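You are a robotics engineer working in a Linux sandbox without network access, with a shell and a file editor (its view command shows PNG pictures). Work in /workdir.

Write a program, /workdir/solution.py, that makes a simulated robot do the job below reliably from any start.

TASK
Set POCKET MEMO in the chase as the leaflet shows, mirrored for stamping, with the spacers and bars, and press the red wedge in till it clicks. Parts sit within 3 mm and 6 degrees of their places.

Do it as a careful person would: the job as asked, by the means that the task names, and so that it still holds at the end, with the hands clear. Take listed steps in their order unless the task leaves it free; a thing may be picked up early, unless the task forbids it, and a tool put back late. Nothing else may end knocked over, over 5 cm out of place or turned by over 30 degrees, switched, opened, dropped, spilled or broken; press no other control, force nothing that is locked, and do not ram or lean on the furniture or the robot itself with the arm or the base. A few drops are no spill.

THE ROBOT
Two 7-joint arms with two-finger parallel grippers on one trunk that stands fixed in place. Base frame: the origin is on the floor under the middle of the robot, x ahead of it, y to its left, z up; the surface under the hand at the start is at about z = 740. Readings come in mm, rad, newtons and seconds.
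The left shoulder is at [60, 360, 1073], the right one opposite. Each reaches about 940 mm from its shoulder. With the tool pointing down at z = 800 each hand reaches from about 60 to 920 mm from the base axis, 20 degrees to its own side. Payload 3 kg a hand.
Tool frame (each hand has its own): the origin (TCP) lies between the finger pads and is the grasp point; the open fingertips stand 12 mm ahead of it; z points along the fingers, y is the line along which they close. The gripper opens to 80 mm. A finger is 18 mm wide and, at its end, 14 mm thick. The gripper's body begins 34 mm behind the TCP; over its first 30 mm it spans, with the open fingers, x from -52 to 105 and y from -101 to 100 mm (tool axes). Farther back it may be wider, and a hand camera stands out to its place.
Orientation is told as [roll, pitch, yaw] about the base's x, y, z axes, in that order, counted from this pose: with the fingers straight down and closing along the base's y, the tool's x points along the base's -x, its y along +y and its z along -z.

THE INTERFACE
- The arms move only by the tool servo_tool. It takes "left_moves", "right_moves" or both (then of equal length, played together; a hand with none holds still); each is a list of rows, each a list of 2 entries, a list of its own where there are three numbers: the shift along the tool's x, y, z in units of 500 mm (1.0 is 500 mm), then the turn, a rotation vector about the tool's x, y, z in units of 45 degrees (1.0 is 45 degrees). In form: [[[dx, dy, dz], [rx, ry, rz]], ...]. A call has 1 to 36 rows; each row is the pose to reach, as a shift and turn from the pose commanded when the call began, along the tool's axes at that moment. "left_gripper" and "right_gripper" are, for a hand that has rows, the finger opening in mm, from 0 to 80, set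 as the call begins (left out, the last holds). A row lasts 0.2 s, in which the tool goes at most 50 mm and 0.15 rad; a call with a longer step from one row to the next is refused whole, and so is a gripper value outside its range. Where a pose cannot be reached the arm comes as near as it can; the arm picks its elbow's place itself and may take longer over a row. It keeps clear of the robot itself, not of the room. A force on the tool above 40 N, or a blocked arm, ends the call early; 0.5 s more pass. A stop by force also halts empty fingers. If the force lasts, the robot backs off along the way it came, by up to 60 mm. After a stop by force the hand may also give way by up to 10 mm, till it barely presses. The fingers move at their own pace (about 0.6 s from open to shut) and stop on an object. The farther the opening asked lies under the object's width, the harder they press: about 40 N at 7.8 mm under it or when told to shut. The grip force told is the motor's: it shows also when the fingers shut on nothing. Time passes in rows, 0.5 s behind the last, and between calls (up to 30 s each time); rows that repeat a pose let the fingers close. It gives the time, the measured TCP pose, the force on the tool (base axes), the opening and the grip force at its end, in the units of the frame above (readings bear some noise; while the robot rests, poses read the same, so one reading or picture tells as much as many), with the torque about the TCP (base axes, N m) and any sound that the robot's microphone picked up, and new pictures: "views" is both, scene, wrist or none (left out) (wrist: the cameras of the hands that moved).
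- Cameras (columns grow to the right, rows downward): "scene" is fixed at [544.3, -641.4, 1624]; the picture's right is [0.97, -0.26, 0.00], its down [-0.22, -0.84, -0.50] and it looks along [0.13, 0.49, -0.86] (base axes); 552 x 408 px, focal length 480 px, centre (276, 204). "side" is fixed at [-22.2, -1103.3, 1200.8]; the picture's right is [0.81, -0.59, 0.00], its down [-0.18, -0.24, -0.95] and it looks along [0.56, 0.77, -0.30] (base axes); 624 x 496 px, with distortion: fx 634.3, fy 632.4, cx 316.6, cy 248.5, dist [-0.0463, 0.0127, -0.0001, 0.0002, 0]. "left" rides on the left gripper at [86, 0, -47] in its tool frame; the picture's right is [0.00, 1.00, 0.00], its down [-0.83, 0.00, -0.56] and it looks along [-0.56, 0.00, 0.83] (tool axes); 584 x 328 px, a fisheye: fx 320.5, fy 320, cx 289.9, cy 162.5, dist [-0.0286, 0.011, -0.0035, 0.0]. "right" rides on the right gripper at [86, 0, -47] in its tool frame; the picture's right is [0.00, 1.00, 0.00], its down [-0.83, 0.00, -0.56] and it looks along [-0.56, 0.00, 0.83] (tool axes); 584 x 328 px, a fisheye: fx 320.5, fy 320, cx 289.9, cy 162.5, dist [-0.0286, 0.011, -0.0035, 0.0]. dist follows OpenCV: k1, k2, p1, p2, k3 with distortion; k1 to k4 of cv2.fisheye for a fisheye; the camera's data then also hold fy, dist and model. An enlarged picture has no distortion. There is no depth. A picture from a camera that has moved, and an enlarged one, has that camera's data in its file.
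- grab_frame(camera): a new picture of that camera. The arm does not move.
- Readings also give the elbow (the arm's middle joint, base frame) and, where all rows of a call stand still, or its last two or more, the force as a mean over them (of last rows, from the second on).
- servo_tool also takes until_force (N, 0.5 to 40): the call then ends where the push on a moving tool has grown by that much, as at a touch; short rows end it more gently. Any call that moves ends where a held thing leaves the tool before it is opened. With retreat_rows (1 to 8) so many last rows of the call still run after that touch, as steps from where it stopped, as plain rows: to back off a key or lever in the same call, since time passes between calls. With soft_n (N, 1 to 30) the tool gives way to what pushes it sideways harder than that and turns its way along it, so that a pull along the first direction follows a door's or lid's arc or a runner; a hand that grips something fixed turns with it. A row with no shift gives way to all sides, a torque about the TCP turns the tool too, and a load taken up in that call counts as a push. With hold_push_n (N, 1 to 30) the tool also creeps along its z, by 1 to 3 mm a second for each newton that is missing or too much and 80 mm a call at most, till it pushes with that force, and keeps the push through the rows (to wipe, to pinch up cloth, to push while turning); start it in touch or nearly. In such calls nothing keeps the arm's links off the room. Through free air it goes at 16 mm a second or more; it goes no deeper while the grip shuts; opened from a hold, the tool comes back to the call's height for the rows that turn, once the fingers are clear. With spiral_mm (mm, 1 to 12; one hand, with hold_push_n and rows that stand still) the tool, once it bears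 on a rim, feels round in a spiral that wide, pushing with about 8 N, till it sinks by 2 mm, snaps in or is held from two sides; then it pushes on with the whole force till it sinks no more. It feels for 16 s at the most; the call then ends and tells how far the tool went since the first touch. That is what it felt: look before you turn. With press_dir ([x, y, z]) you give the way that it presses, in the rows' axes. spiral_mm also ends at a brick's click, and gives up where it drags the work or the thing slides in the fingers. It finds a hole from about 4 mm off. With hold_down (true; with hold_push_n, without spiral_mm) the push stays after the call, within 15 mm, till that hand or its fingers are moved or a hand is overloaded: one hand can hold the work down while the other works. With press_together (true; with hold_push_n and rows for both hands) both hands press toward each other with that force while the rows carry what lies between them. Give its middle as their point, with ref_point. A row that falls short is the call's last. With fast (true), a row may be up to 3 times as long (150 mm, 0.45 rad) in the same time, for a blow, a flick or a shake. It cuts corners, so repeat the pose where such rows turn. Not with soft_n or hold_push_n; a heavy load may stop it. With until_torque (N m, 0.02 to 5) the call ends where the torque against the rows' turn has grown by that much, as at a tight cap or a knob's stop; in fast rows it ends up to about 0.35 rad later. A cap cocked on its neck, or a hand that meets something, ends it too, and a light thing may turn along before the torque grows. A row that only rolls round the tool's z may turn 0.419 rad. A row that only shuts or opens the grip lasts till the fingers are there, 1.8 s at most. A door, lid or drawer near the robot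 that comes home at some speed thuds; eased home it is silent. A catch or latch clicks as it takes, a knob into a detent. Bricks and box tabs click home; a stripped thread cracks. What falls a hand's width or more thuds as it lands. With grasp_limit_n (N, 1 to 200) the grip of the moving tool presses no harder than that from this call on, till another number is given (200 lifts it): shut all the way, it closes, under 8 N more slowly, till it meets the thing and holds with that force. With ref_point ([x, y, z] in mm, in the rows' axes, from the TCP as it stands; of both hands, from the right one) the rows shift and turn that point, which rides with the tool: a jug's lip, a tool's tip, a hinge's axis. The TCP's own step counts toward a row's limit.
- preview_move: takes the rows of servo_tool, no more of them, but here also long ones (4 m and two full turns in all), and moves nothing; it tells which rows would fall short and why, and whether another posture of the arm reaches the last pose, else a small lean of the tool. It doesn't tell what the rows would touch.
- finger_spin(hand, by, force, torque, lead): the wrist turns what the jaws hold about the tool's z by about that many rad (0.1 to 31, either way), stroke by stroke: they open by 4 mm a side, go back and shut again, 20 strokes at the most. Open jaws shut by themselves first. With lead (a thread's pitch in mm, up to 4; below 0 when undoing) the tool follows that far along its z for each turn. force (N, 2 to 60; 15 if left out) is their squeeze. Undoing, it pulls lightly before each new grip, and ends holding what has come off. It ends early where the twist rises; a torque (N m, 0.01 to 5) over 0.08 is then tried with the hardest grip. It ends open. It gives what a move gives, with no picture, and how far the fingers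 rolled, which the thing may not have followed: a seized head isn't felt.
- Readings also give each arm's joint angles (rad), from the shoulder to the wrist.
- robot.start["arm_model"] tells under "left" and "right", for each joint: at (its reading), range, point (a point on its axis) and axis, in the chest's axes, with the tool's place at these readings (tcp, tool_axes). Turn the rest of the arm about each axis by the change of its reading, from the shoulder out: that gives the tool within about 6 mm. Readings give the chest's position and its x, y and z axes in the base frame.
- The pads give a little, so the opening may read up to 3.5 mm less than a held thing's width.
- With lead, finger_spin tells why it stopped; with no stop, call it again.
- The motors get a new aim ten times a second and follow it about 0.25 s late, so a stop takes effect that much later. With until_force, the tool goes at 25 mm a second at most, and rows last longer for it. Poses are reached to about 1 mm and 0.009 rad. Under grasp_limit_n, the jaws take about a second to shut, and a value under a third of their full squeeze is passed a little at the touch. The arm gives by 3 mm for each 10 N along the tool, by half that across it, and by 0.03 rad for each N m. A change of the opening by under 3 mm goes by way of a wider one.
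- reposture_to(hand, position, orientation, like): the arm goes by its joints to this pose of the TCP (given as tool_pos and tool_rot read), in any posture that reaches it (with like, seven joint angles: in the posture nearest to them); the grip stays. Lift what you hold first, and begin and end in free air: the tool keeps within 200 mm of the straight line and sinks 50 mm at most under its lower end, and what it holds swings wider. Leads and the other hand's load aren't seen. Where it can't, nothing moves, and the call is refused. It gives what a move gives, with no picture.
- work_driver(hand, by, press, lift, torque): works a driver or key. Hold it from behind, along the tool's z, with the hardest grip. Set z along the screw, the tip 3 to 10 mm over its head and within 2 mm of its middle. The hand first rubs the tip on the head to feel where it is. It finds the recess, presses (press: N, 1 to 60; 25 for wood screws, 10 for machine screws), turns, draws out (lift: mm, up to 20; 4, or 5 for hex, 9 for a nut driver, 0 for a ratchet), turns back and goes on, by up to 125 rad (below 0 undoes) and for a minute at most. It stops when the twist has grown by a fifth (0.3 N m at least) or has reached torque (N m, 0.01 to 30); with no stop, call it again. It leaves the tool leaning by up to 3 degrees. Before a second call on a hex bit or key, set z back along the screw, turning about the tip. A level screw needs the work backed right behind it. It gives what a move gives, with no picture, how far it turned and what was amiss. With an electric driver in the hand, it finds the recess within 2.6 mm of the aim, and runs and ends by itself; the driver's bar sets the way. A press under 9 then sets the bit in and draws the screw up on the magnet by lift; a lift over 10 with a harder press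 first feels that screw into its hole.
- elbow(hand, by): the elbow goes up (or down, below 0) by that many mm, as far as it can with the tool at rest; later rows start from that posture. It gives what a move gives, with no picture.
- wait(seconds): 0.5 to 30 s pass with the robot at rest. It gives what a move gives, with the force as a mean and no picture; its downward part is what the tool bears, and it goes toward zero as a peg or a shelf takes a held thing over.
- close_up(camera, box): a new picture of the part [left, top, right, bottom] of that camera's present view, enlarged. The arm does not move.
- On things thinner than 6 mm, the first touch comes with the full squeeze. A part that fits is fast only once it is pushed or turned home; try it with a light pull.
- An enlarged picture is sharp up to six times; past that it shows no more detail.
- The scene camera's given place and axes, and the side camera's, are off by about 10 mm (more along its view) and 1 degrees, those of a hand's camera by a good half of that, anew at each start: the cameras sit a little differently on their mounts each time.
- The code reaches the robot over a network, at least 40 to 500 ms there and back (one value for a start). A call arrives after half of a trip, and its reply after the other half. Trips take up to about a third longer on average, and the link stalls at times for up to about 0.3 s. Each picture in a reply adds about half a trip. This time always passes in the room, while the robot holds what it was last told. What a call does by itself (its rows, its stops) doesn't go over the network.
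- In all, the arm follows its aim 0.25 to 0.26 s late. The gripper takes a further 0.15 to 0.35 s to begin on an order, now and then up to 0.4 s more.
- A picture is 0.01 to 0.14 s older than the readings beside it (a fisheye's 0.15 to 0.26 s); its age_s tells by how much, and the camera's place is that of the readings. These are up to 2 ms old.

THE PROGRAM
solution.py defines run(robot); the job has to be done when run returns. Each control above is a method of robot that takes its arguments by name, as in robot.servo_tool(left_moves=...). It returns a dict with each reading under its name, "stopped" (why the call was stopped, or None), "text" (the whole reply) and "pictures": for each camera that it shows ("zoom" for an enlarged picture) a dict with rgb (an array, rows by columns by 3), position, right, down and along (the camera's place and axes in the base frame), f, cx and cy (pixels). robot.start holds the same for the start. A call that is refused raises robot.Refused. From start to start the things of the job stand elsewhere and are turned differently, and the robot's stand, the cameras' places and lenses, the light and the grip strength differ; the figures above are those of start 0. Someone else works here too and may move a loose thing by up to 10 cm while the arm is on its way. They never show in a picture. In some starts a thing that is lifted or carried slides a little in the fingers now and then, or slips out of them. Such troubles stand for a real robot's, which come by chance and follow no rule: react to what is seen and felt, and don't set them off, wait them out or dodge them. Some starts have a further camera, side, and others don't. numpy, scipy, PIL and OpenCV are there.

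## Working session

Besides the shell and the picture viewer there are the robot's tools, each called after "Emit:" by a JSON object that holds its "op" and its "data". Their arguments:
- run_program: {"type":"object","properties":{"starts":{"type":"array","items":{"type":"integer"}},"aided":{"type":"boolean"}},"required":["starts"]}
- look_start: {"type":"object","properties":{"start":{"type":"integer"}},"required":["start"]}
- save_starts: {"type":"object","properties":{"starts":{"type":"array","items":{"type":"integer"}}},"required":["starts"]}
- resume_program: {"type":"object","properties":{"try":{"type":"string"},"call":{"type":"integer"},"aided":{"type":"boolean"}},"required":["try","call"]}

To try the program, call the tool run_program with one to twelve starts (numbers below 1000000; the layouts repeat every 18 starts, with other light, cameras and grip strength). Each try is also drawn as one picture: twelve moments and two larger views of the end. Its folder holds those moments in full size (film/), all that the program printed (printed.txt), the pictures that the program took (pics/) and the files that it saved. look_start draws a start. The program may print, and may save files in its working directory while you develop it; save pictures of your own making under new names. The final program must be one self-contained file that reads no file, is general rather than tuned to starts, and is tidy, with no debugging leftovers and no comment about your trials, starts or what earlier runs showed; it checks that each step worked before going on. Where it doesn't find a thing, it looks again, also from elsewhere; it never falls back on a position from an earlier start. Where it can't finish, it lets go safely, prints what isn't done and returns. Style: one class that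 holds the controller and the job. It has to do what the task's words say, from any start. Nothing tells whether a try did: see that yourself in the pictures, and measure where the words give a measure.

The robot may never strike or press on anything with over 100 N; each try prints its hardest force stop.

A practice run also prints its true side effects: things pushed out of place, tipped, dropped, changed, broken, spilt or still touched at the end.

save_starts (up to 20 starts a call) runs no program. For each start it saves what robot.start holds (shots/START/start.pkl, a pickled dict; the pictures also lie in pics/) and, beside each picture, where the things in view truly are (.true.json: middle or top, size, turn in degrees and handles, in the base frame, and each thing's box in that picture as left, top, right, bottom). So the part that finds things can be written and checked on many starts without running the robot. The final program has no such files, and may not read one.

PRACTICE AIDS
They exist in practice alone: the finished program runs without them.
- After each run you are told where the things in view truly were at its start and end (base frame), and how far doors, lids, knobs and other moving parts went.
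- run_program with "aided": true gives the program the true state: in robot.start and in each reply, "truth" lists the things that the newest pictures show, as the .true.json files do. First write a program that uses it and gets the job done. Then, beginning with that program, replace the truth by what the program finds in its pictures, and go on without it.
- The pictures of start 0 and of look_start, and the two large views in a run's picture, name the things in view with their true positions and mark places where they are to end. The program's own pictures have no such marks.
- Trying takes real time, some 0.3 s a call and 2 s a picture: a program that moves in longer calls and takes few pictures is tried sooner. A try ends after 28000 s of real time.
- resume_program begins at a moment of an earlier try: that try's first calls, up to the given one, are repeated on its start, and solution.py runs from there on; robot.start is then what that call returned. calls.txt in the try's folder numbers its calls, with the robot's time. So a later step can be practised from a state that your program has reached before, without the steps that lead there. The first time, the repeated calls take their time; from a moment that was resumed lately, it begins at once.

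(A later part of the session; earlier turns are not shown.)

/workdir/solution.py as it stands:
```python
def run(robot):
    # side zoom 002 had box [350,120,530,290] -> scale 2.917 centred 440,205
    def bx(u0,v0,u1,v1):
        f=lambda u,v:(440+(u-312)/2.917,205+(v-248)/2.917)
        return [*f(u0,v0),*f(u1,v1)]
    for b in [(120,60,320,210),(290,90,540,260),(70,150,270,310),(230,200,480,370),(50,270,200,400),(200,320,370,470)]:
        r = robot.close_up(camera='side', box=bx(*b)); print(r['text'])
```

View /workdir/pics/leaf1.png

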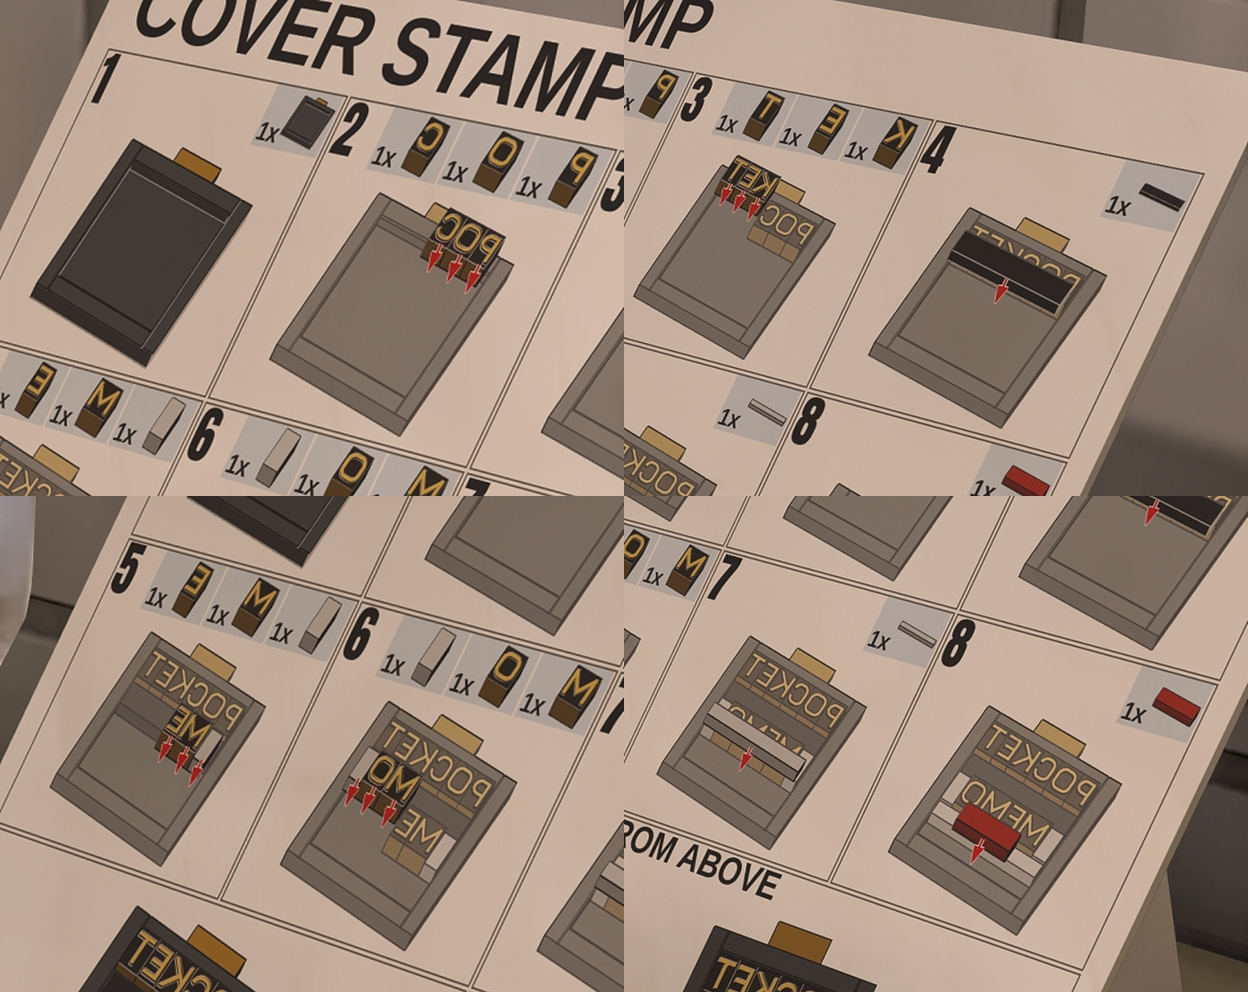

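View /workdir/pics/leaf2.png

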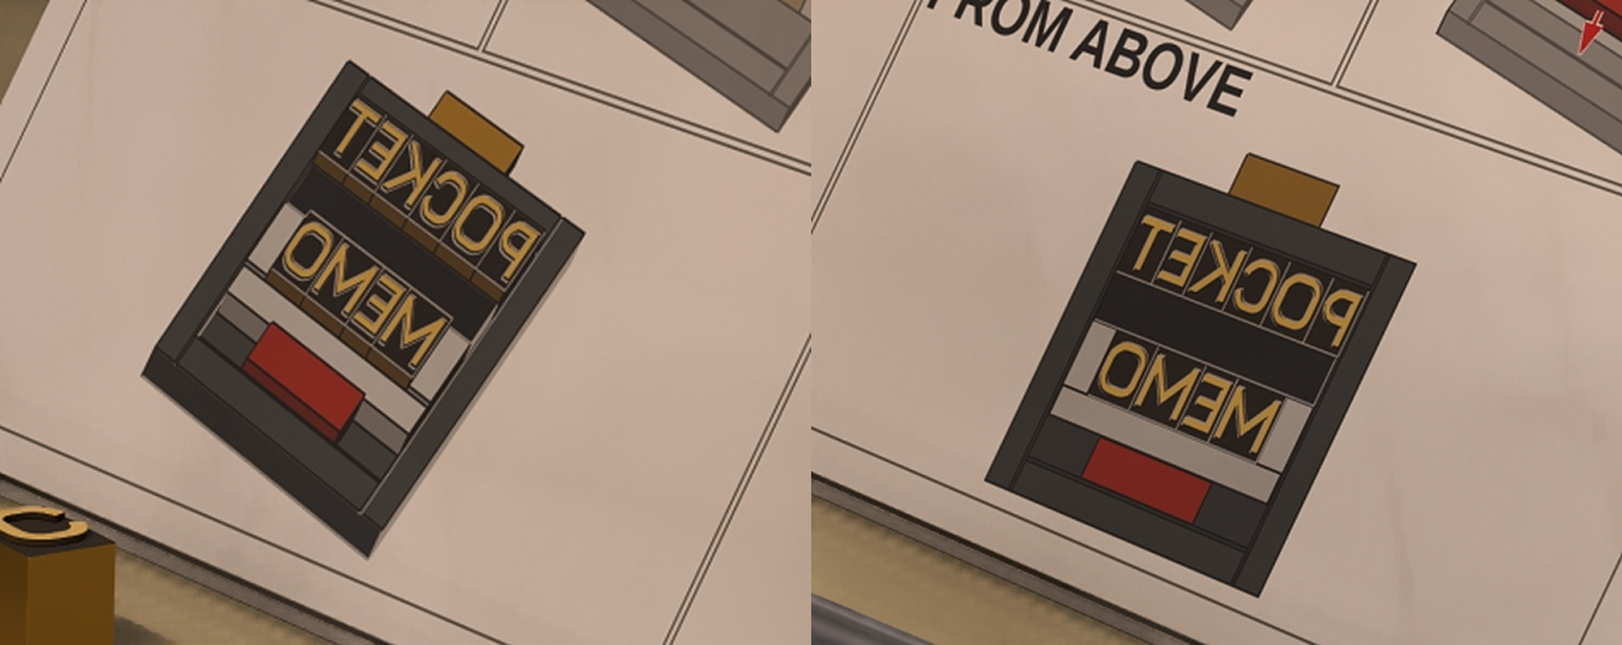

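```bash
cd /workdir; python3 - <<'EOF'
import cv2, numpy as np, pickle
ims=[pickle.load(open(f'shots/{s}/start.pkl','rb'))['pictures']['scene']['rgb'][:,:,::-1] for s in range(18)]
print([i.shape for i in ims])
ims=[cv2.resize(i,(552,408)) for i in ims]
cv2.imwrite('pics/m1.png',np.vstack([np.hstack(ims[i:i+3]) for i in (0,3,6)]))
cv2.imwrite('pics/m2.png',np.vstack([np.hstack(ims[i:i+3]) for i in (9,12,15)]))
for s in range(18):
    p=pickle.load(open(f'shots/{s}/start.pkl','rb'))['pictures']
    print(s,[ (k,p[k]['rgb'].shape[:2],round(p[k]['f']),p[k].get('model')) for k in p])
print({k:v for k,v in p['left'].items() if k!='rgb'})
EOF
```

```text
[(408, 552, 3), (408, 552, 3), (408, 552, 3), (408, 552, 3), (408, 552, 3), (408, 552, 3), (408, 552, 3), (408, 552, 3), (408, 552, 3), (408, 552, 3), (408, 552, 3), (408, 552, 3), (408, 552, 3), (408, 552, 3), (408, 552, 3), (408, 552, 3), (408, 552, 3), (408, 552, 3)]
0 [('scene', (408, 552), 480, None), ('right', (328, 584), 320, 'fisheye'), ('left', (328, 584), 320, 'fisheye'), ('side', (496, 624), 634, 'radial')]
1 [('scene', (408, 552), 410, None), ('right', (328, 584), 320, 'fisheye'), ('left', (328, 584), 320, 'fisheye'), ('side', (496, 624), 634, 'radial')]
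2 [('scene', (408, 552), 435, None), ('right', (328, 584), 320, 'fisheye'), ('left', (328, 584), 320, 'fisheye'), ('side', (496, 624), 547, 'radial')]
3 [('scene', (408, 552), 448, None), ('right', (328, 584), 320, 'fisheye'), ('left', (328, 584), 320, 'fisheye'), ('side', (496, 624), 634, 'radial')]
4 [('scene', (408, 552), 560, None), ('right', (328, 584), 320, 'fisheye'), ('left', (328, 584), 320, 'fisheye'), ('side', (496, 624), 548, 'radial')]
5 [('scene', (408, 552), 517, None), ('right', (328, 584), 320, 'fisheye'), ('left', (328, 584), 320, 'fisheye'), ('side', (496, 624), 634, 'radial')]
6 [('scene', (408, 552), 478, None), ('right', (328, 584), 320, 'fisheye'), ('left', (328, 584), 320, 'fisheye'), ('side', (496, 624), 624, 'radial')]
7 [('scene', (408, 552), 523, None), ('right', (328, 584), 320, 'fisheye'), ('left', (328, 584), 320, 'fisheye'), ('side', (496, 624), 632, 'radial')]
8 [('scene', (408, 552), 488, None), ('right', (328, 584), 320, 'fisheye'), ('left', (328, 584), 320, 'fisheye'), ('side', (496, 624), 588, 'radial')]
9 [('scene', (408, 552), 445, None), ('right', (328, 584), 320, 'fisheye'), ('left', (328, 584), 320, 'fisheye'), ('side', (496, 624), 586, 'radial')]
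10 [('scene', (408, 552), 493, None), ('right', (328, 584), 320, 'fisheye'), ('left', (328, 584), 320, 'fisheye'), ('side', (496, 624), 634, 'radial')]
11 [('scene', (408, 552), 560, None), ('right', (328, 584), 320, 'fisheye'), ('left', (328, 584), 320, 'fisheye'), ('side', (496, 624), 634, 'radial')]
12 [('scene', (408, 552), 438, None), ('right', (328, 584), 320, 'fisheye'), ('left', (328, 584), 320, 'fisheye'), ('side', (496, 624), 621, 'radial')]
13 [('scene', (408, 552), 457, None), ('right', (328, 584), 320, 'fisheye'), ('left', (328, 584), 320, 'fisheye'), ('side', (496, 624), 510, 'radial')]
14 [('scene', (408, 552), 482, None), ('right', (328, 584), 320, 'fisheye'), ('left', (328, 584), 320, 'fisheye'), ('side', (496, 624), 588, 'radial')]
15 [('scene', (408, 552), 525, None), ('right', (328, 584), 320, 'fisheye'), ('left', (328, 584), 320, 'fisheye'), ('side', (496, 624), 634, 'radial')]
16 [('scene', (408, 552), 514, None), ('right', (328, 584), 320, 'fisheye'), ('left', (328, 584), 320, 'fisheye'), ('side', (496, 624), 634, 'radial')]
17 [('scene', (408, 552), 560, None), ('right', (328, 584), 320, 'fisheye'), ('left', (328, 584), 320, 'fisheye'), ('side', (496, 624), 558, 'radial')]
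{'position': array([ 521.4,  263.6, 1064. ]), 'right': array([-2.e-04,  1.e+00,  8.e-04]), 'down': array([ 8.268e-01, -4.000e-04,  5.625e-01]), 'along': array([ 5.625e-01,  7.000e-04, -8.268e-01]), 'f': 320.5, 'cx': 289.9, 'cy': 162.5, 'fy': 320.0, 'dist': array([-0.0286,  0.011 , -0.0035,  0.    ]), 'model': 'fisheye', 'age_s': 0.244}
```

View /workdir/pics/m1.png

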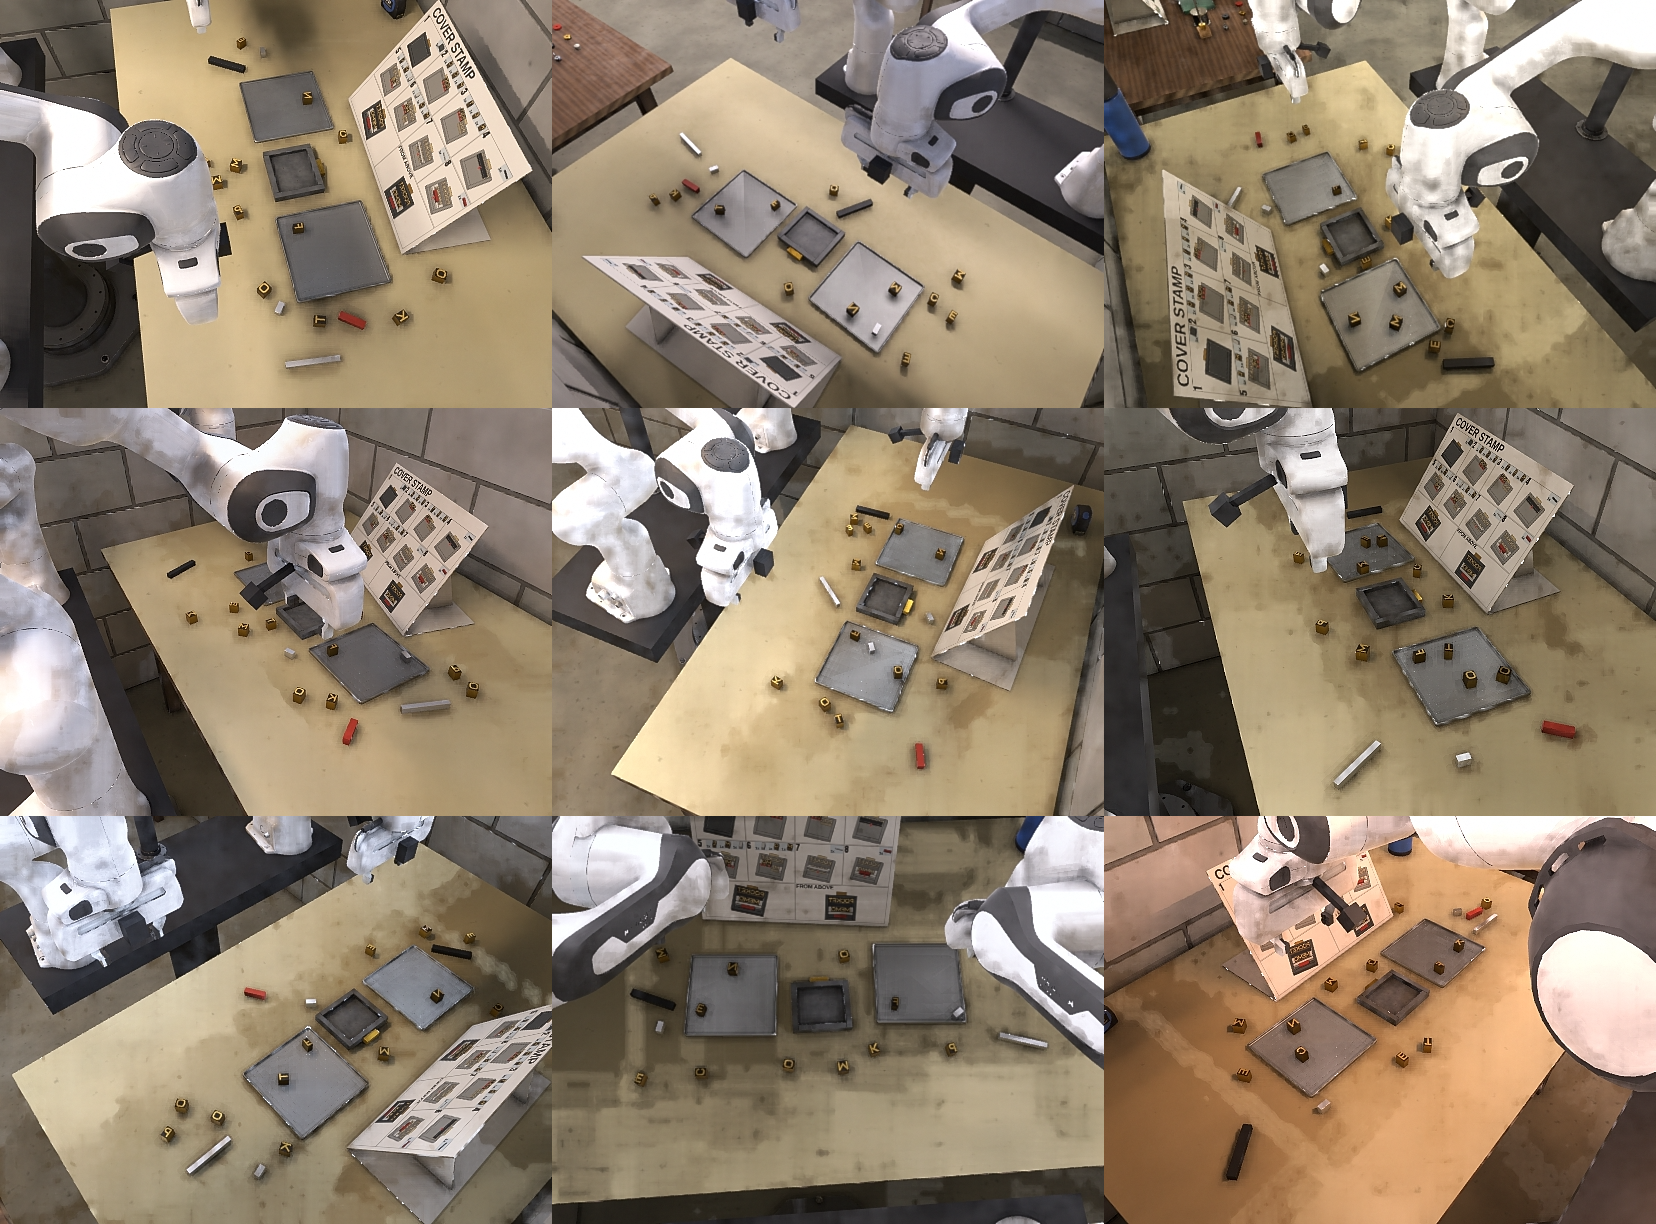

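View /workdir/pics/m2.png

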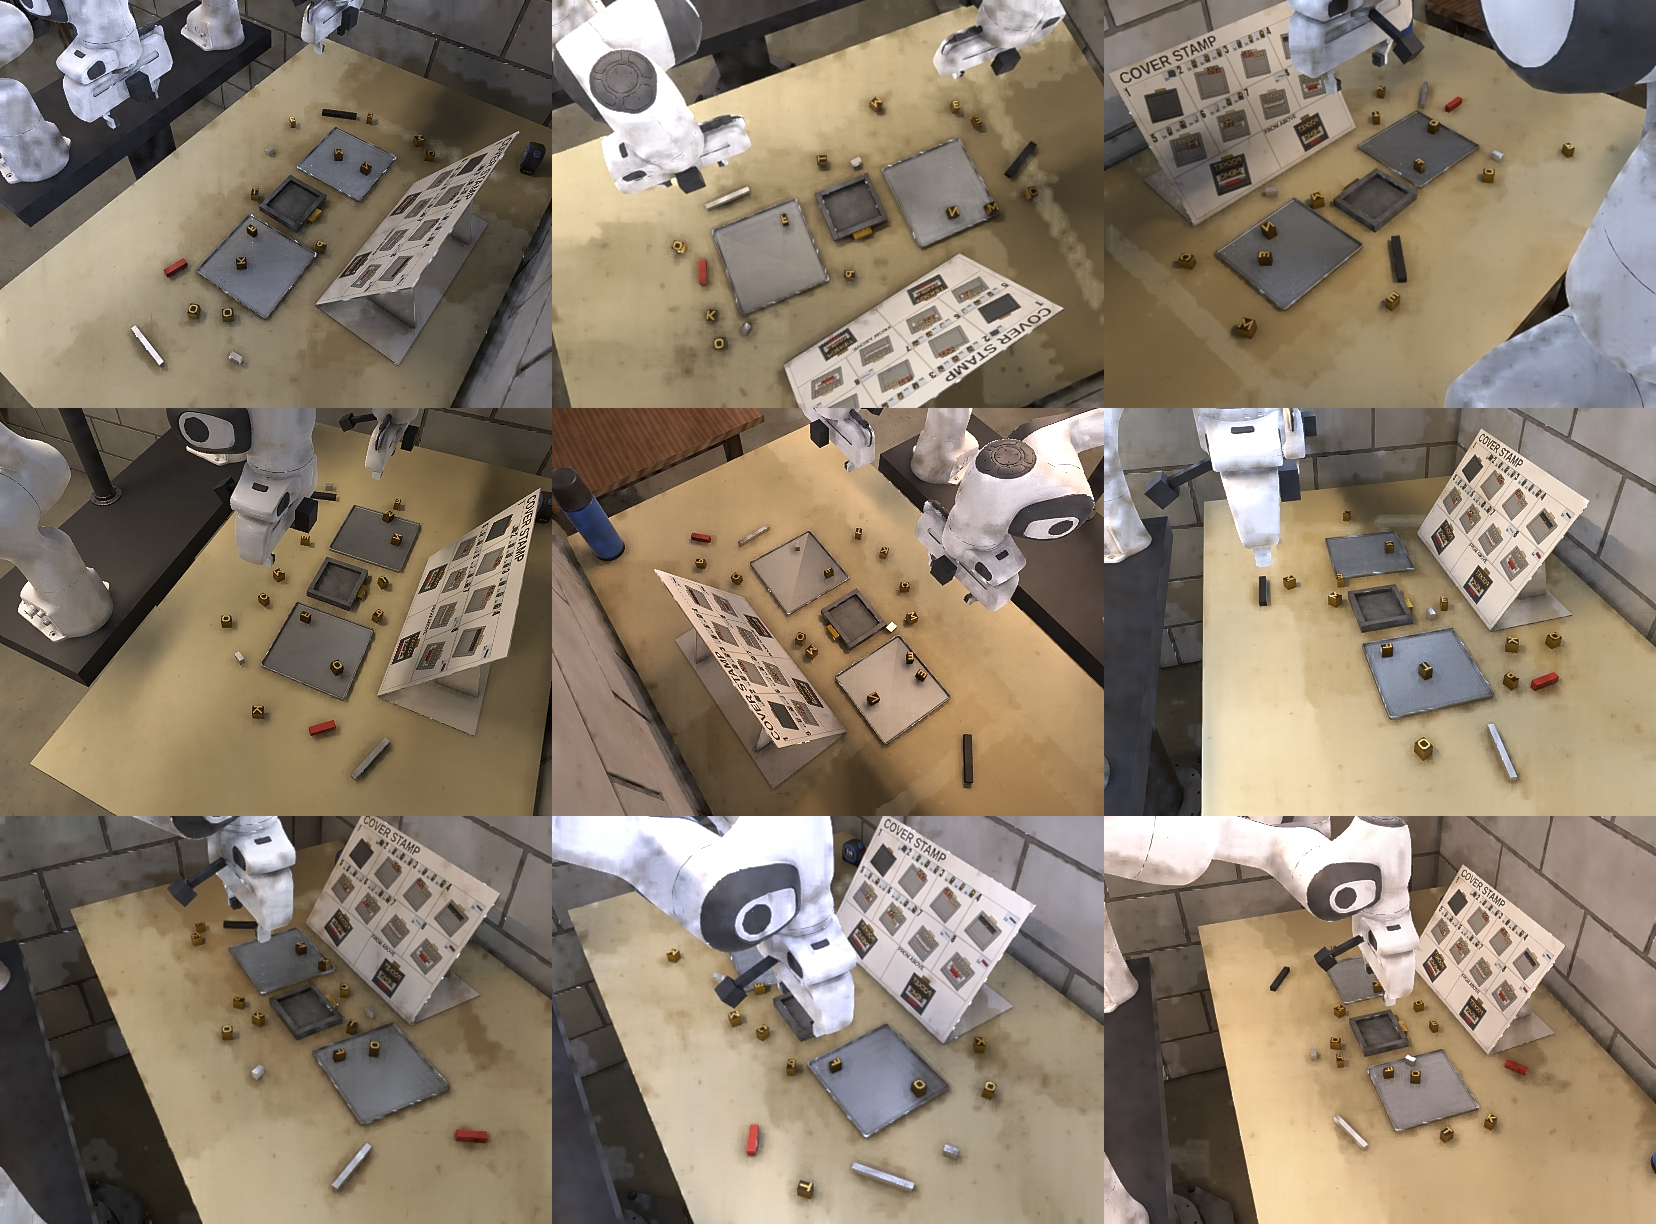

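```bash
mkdir -p /workdir/dev; cd /workdir; cat > dev/base0.py <<'EOF'
import numpy as np, cv2, pickle, os, time
from scipy.spatial.transform import Rotation as Rot
R0=np.diag([-1.,1,-1])
def rpy(r,p,y): return Rot.from_euler('xyz',[r,p,y]).as_matrix()@R0
class B:
    def __init__(s,robot):
        s.r=robot; s.last=robot.start
    def pose(s,h):
        return np.array(s.last[h+'_tool_pos']), rpy(*s.last[h+'_tool_rot'])
    def move(s,h,p,R=None,step=40,rstep=0.13,grip=None,hold=0,**kw):
        p0,Ra=s.pose(h)
        if R is None: R=Ra
        d=Ra.T@(np.array(p,float)-p0); w=Rot.from_matrix(Ra.T@R).as_rotvec()
        n=int(max(1,np.ceil(np.linalg.norm(d)/step),np.ceil(np.linalg.norm(w)/rstep)))
        rows=[[list(d*i/n/500),list(w*i/n/(np.pi/4))] for i in range(1,n+1)]
        rows+=[rows[-1]]*hold
        a={h+'_moves':rows}
        if grip is not None: a[h+'_gripper']=grip
        s.last=s.r.servo_tool(**a,**kw)
        p1,R1=s.pose(h)
        print('mv',h,np.round(p,1),'err',np.round(p1-p,2),np.round(Rot.from_matrix(R1@R.T).as_rotvec(),4),'F',s.last[h+'_ft_force'],'w',s.last[h+'_gripper_width'],s.last[h+'_gripper_force'],'t',s.last['time'],s.last['stopped'])
        return s.last
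EOF
cat dev/base0.py > solution.py; cat >> solution.py <<'EOF'
def run(robot):
    print(os.getcwd(), os.cpu_count())
    b=B(robot)
    b.move('left',[450,350,1000],rpy(0,0,0))
    b.move('right',[720,-80,860],rpy(0,0,0),views='wrist')
    print(b.last['text'])
    print([t for t in b.last['truth'] if 'chase' in t['name']])
    for i in range(3): b.move('right',[720,-80,860],rpy(0,0,0))
    r=robot.close_up(camera='right',box=[146,40,438,204]); print(r['text'], {k:v for k,v in r['pictures']['zoom'].items() if k!='rgb'}, r.keys())
    b.move('right',[720,-80,820],rpy(0,0,np.pi/2),grip=22,views='wrist')
    for i in range(3): b.move('right',[720,-80,820],rpy(0,0,np.pi/2))
    for i in range(6): b.move('right',[720+0.3*i,-80,820],rpy(0,0,np.pi/2))
    robot.close_up(camera='side',box=[270,170,400,290])
    b.move('right',[720,-80,820],rpy(0,0,np.radians(54)),grip=22)
    robot.close_up(camera='side',box=[270,170,400,290])
    robot.close_up(camera='side',box=[290,210,350,260])
    b.move('right',[720,-80,820],rpy(0,0,np.radians(-36)),grip=22)
    robot.close_up(camera='side',box=[250,150,400,290])
    robot.close_up(camera='side',box=[290,210,350,260])
    b.move('right',[640,-350,810],rpy(0,0,0),grip=80,views='wrist')
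    robot.close_up(camera='right',box=[190,0,410,160])
    b.move('right',[750,-420,810],rpy(0,0,0),grip=80,views='wrist')
    robot.close_up(camera='right',box=[150,0,450,250])
EOF
```

```text
(no output)
```

Emit:
{"op": "run_program", "data": {"starts": [0], "aided": true}}

```text
start 0: the program ran to its end; ended at 33 s after 27 calls; force stops 0; side effects: none; picture: runs/004_start0/film.png
truly, at the start (base frame, mm): letter p type middle [583.0, -154.0, 752.0], turned 12.0 degrees; letter o type middle [937.0, -380.0, 752.0], turned -124.0 degrees; letter c type middle [855.0, -12.0, 752.0], turned 173.0 degrees; letter k type middle [834.0, -441.0, 752.0], turned -73.0 degrees; letter e type middle [535.0, -13.0, 752.0], turned 36.0 degrees; letter t type middle [686.0, -414.0, 752.0], turned 72.0 degrees; blank spacer middle [619.0, -373.0, 748.0], turned -37.0 degrees; letter m type middle [552.0, -71.0, 752.0], turned -179.0 degrees; letter e type middle [688.0, 342.0, 752.0], turned -59.0 degrees; letter m type middle [601.0, -37.0, 752.0], turned 62.0 degrees; letter o type middle [599.0, -332.0, 752.0], turned 123.0 degrees; blank spacer middle [736.0, 299.0, 748.0], turned 177.0 degrees; wide bar middle [637.0, 278.0, 747.0], turned 146.0 degrees; narrow bar middle [654.0, -480.0, 747.0], turned 174.0 degrees; locking wedge middle [744.0, -425.0, 748.0], turned -37.0 degrees; type galley middle [750.0, 115.0, 744.0], turned -90.0 degrees
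truly, at the end (base frame, mm): letter p type middle [583.0, -154.0, 752.0], turned 12.0 degrees; letter o type middle [937.0, -380.0, 752.0], turned -124.0 degrees; letter c type middle [855.0, -12.0, 752.0], turned 173.0 degrees; letter k type middle [834.0, -441.0, 752.0], turned -73.0 degrees; letter e type middle [535.0, -13.0, 752.0], turned 36.0 degrees; letter t type middle [686.0, -414.0, 752.0], turned 72.0 degrees; blank spacer middle [619.0, -373.0, 748.0], turned -37.0 degrees; letter m type middle [552.0, -71.0, 752.0], turned -179.0 degrees; letter e type middle [688.0, 342.0, 752.0], turned -59.0 degrees; letter m type middle [601.0, -37.0, 752.0], turned 62.0 degrees; letter o type middle [599.0, -332.0, 752.0], turned 123.0 degrees; blank spacer middle [736.0, 299.0, 748.0], turned 177.0 degrees; wide bar middle [637.0, 278.0, 747.0], turned 146.0 degrees; narrow bar middle [654.0, -480.0, 747.0], turned 174.0 degrees; locking wedge middle [744.0, -425.0, 748.0], turned -37.0 degrees; type galley middle [750.0, -275.0, 744.0], turned -90.0 degrees
est position: [0.1, -0.1, 1073.0]
chest axes: [[1.0, 0.0, 0.0], [0.0, 1.0, 0.0], [0.0, 0.0, 1.0]]
[{'name': 'type chase', 'centre': [727.0, -80.0, 749.0], 'size': [123.0, 123.0, 19.0], 'yaw': -90.0, 'tilt': 0, 'foot_top_z': [740.0, 759.0]}]
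mv right [720 -80 860] err [-0.6  1.3 -0.2] [0. 0. 0.] F [0.0, -0.3, 0.0] w 79.9 0.1 t 7.1 None
mv right [720 -80 860] err [-1.   0.1 -0.3] [0. 0. 0.] F [0.0, 0.3, 0.5] w 79.9 0.2 t 8.0 None
mv right [720 -80 860] err [ 0.7 -0.1  0.2] [0. 0. 0.] F [1.3, -0.3, 0.6] w 79.9 0.0 t 8.9 None
1.74 times; it has an f, cx and cy of its own {'position': array([634.5, -79.5, 907.1]), 'right': array([-2.0e-04,  1.0e+00,  1.3e-03]), 'down': array([ 8.261e-01, -6.000e-04,  5.635e-01]), 'along': array([ 0.5635,  0.0013, -0.8261]), 'f': 557.2, 'cx': 286.8, 'cy': 375.4, 'age_s': 0.216} dict_keys(['stopped', 'text', '1.74 times; it has an f, cx and cy of its own', 'truth', 'pictures'])
mv right [720 -80 820] err [ 0.1  0.1 -1.1] [-0.003  -0.002   0.0032] F [0.7, -0.5, -0.5] w 22.5 0.1 t 12.6 None
mv right [720 -80 820] err [ 0.8 -0.4  0.6] [0.007  0.004  0.0002] F [0.1, -0.4, -0.1] w 22.5 0.1 t 13.6 None
mv right [720 -80 820] err [-0.6  0.5 -0.5] [-0.004  -0.002  -0.0008] F [-0.8, 0.5, 0.4] w 22.5 0.0 t 14.6 None
mv right [720 -80 820] err [0.3 0.3 0.6] [-0.004  -0.002  -0.0008] F [0.4, 0.5, 0.1] w 22.5 0.0 t 15.5 None
mv right [720. -80. 820.] err [-0.9 -0.3 -1. ] [0.007  0.003  0.0002] F [-0.1, 0.0, -0.6] w 22.5 0.0 t 16.4 None
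mv right [720.3 -80.  820. ] err [0.3 0.3 0.2] [-0.003  -0.002   0.0002] F [0.5, 0.7, 0.5] w 22.5 0.0 t 17.3 None
mv right [720.6 -80.  820. ] err [-0.1  0.3  0.1] [-0.003  -0.002   0.0002] F [0.6, -0.3, 0.2] w 22.5 0.0 t 18.3 None
mv right [720.9 -80.  820. ] err [ 0.5 -0.9  0.2] [0.007  0.003  0.0002] F [-0.3, 0.3, -0.6] w 22.5 0.0 t 19.2 None
mv right [721.2 -80.  820. ] err [-0.4  0.4 -0.2] [-0.003  -0.002   0.0002] F [0.2, 0.0, 0.8] w 22.5 0.1 t 20.1 None
mv right [721.5 -80.  820. ] err [0.6 0.4 0.1] [-0.003  -0.002   0.0002] F [0.5, 0.6, -0.3] w 22.5 0.0 t 21.0 None
mv right [720 -80 820] err [-0.5 -0.4  0.8] [ 0.0018  0.0024 -0.0065] F [-0.9, -0.4, -0.2] w 22.5 0.1 t 23.1 None
mv right [720 -80 820] err [-0.3 -0.2 -0.5] [ 0.0029  0.004  -0.0017] F [0.0, 0.2, 0.4] w 22.5 0.1 t 27.1 None
mv right [ 640 -350  810] err [3.2 0.8 2.4] [ 0.    -0.009  0.009] F [0.2, 0.2, 0.4] w 79.8 0.0 t 30.1 None
mv right [ 750 -420  810] err [-2.4 -0.6 -0.6] [ 0.     0.005 -0.002] F [-0.1, -0.2, 0.4] w 79.8 0.1 t 32.1 None
```

```bash
cd /workdir; head -c 700 runs/004_start0/printed.txt; ls runs/004_start0/pics/*.png; cat > dev/mont.py <<'EOF'
import sys,cv2,numpy as np
def mont(files,out,cols=2,w=None):
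    ims=[cv2.imread(f) if isinstance(f,str) else f for f in files]
    if w: ims=[cv2.resize(i,(w,int(i.shape[0]*w/i.shape[1])),interpolation=cv2.INTER_AREA) for i in ims]
    W=max(i.shape[1] for i in ims)
    rows=[]
    for k in range(0,len(ims),cols):
        g=ims[k:k+cols]; H=max(i.shape[0] for i in g)
        r=np.zeros((H,W*cols,3),np.uint8)
        for j,i in enumerate(g): r[:i.shape[0],j*W:j*W+i.shape[1]]=i
        rows.append(r)
    cv2.imwrite(out,np.vstack(rows))
if __name__=='__main__':
    mont(sys.argv[3:],'/workdir/pics/m.png',int(sys.argv[1]),int(sys.argv[2]) or None)
EOF
python3 dev/mont.py 3 0 $(ls runs/004_start0/pics/*.png | grep -v 000_)
```

```text
/workdir/runs/004_start0 2
mv left [ 450  350 1000] err [-2.5  3.1 -0.6] [-0.003 -0.004 -0.   ] F [1.1, 0.2, -1.0] w 79.9 0.0 t 1.8 None
mv right [720 -80 860] err [ 0.5 -1.5  1. ] [0. 0. 0.] F [-0.9, -0.8, 1.5] w 79.9 0.0 t 5.3 None
time: 5.3
left_tool_pos: [447.8, 352.6, 999.5]
left_tool_rot: [0.0, 0.0, 0.0]
left_ft_force: [-0.4, 0.7, 0.7]
left_ft_torque: [-0.02, 0.01, -0.02]
left_gripper_width: 79.9
left_gripper_force: 0.0
left_joint angles: [0.063, -0.389, -0.044, 2.677, -0.023, 0.853, 0.037]
left_elbow: [14.2, 368.4, 1398.5]
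right_tool_pos: [720.5, -81.5, 861.0]
right_tool_rot: [0.0, 0.0, 0.0]
right_ft_force: [-0.9, -0.8, 1.5]
right_ft_torque: [-0.01, -0.01, -0.01]
right_gripper_width: runs/004_start0/pics/000_left.png
runs/004_start0/pics/000_right.png
runs/004_start0/pics/000_scene.png
runs/004_start0/pics/000_side.png
runs/004_start0/pics/002_right.png
runs/004_start0/pics/007_zoom.png
runs/004_start0/pics/008_right.png
runs/004_start0/pics/020_zoom.png
runs/004_start0/pics/022_zoom.png
runs/004_start0/pics/024_zoom.png
runs/004_start0/pics/026_zoom.png
runs/004_start0/pics/027_zoom.png
runs/004_start0/pics/028_right.png
runs/004_start0/pics/030_zoom.png
runs/004_start0/pics/031_right.png
runs/004_start0/pics/032_zoom.png
```

View /workdir/pics/m.png

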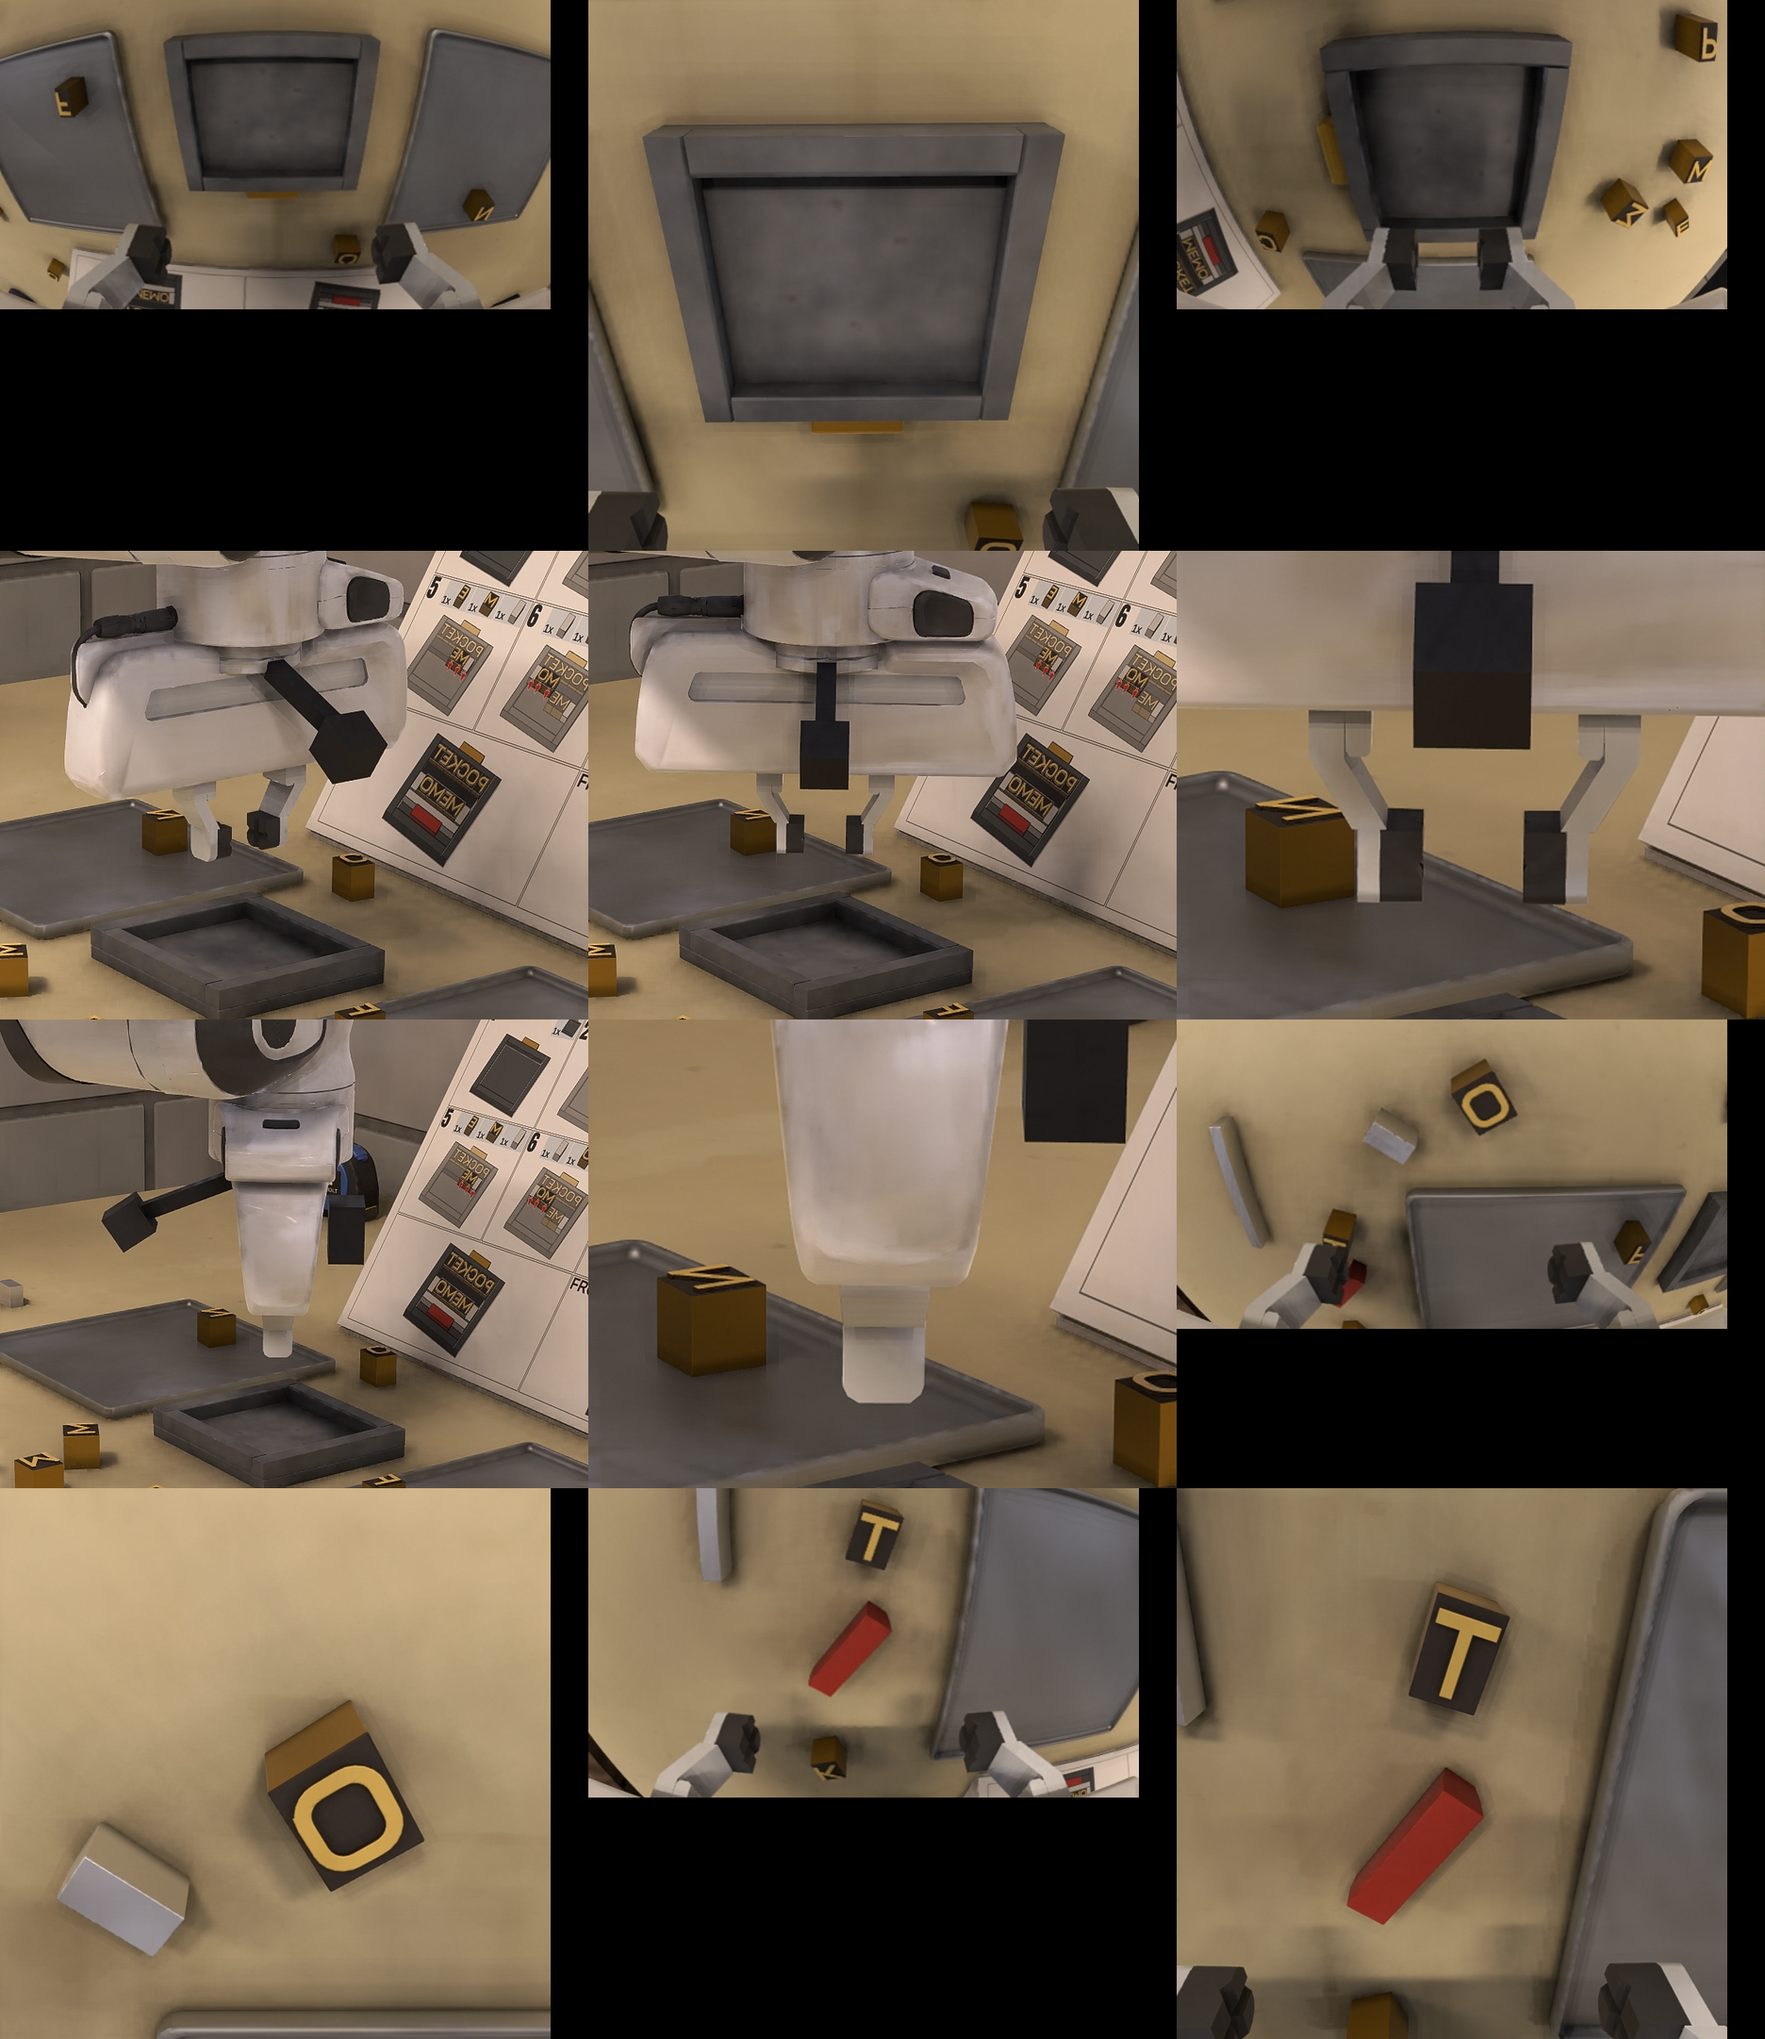

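```bash
cd /workdir; cat > dev/base1.py <<'EOF'
import numpy as np, cv2, pickle, os, time
from scipy.spatial.transform import Rotation as Rot
np.set_printoptions(suppress=True,linewidth=200)
R0=np.diag([-1.,1,-1])
def rpy(r,p,y): return Rot.from_euler('xyz',[r,p,y]).as_matrix()@R0
def yt(yaw,tilt=0): return rpy(0,np.radians(tilt),np.radians(yaw))
class B:
    def __init__(s,robot):
        s.r=robot; s.last=robot.start; s.cmd={h:s.pose(h) for h in ('left','right')}; s.data=[]
    def pose(s,h):
        return np.array(s.last[h+'_tool_pos']), rpy(*s.last[h+'_tool_rot'])
    def rep(s,h,tag):
        p1,R1=s.pose(h); p,R=s.cmd[h]
        print(tag,h[0],np.round(p,1),'err',np.round(p1-p,1),np.round(1000*Rot.from_matrix(R1@R.T).as_rotvec()),'F',s.last[h+'_ft_force'],'w',s.last[h+'_gripper_width'],s.last[h+'_gripper_force'],'t',s.last['time'],s.last['stopped'] or '')
    def wait(s,h,t=1):
        s.last=s.r.wait(seconds=t); s.rep(h,'  w')
    def move(s,h,p,R=None,step=40,rstep=0.13,grip=None,hold=0,quiet=False,**kw):
        p0,Ra=s.cmd[h]
        if R is None: R=Ra
        d=Ra.T@(np.array(p,float)-p0); w=Rot.from_matrix(Ra.T@R).as_rotvec()
        n=int(max(1,np.ceil(np.linalg.norm(d)/step),np.ceil(np.linalg.norm(w)/rstep)))
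        rows=[[list(d*i/n/500),list(w*i/n/(np.pi/4))] for i in range(1,n+1)]
        rows+=[rows[-1]]*hold
        a={h+'_moves':rows}
        if grip is not None: a[h+'_gripper']=grip
        s.last=s.r.servo_tool(**a,**kw)
        s.cmd[h]=(np.array(p,float),R)
        if not quiet: s.rep(h,'mv')
        return s.last
    def zoom(s,h,box,tag=''):
        r=s.r.close_up(camera=h,box=box)
        s.data.append(dict(tag=tag,hand=h,pic=r['pictures']['zoom'],pose=s.pose(h),w=s.last[h+'_gripper_width']))
    def look(s,h,target,yaw,tilt,dist,half,tag=''):
        R=yt(yaw,tilt)
        cam=np.array(target)-dist*(R@np.array([-0.5635,0,0.826]))
        s.move(h,cam-R@np.array([86,0,-47]),R,hold=3)
        s.zoom(h,[290-half,163-half,290+half,163+half],tag)
    def save(s): pickle.dump(s.data,open('data.pkl','wb'))
EOF
cat dev/base1.py > solution.py; cat >> solution.py <<'EOF'
def run(robot):
    b=B(robot)
    b.move('left',[450,350,1000],rpy(0,0,0)); b.wait('left')
    h='right'
    b.move(h,[720,-80,860],yt(90)); b.wait(h,.5); b.wait(h,1); b.wait(h,3)
    b.move(h,[720,-80,830],step=10); b.wait(h,.5); b.wait(h,2)
    for i in range(1,5): b.move(h,[720+0.3*i,-80,830])
    b.wait(h,2)
    for i in range(1,5): b.move(h,[721.2,-80+0.5*i,830])
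    for i in range(1,5): b.move(h,[721.2,-78-0.5*i,830])
    for i in range(1,5): b.move(h,[721.2,-80,830-4*i],step=2)
    b.wait(h,2)
    c=[722,-80,755]
    for yaw,tilt in [(90,0),(90,34),(180,34),(135,15),(45,10),(0,0),(0,34),(-80,34),(-80,0)]:
        b.look(h,c,yaw,tilt,190,140,'chase')
    for w in (80,40,10):
        b.move(h,b.cmd[h][0],grip=w,hold=6); b.zoom(h,[110,150,470,328],'fingers')
    for name,p in [('p',(583,-154)),('m',(601,-37)),('e',(535,-13)),('o',(599,-332)),('s',(619,-373)),('t',(686,-414)),('w',(744,-425)),('k',(834,-441))]:
        b.look(h,[*p,755],0,0 if name=='k' else 30,150,45 if name!='w' else 75,name)
        b.look(h,[*p,755],45 if name=='k' else 90,0,150,45 if name!='w' else 75,name)
    b.save()
    print(' '*1500)
EOF
```

```text
(no output)
```

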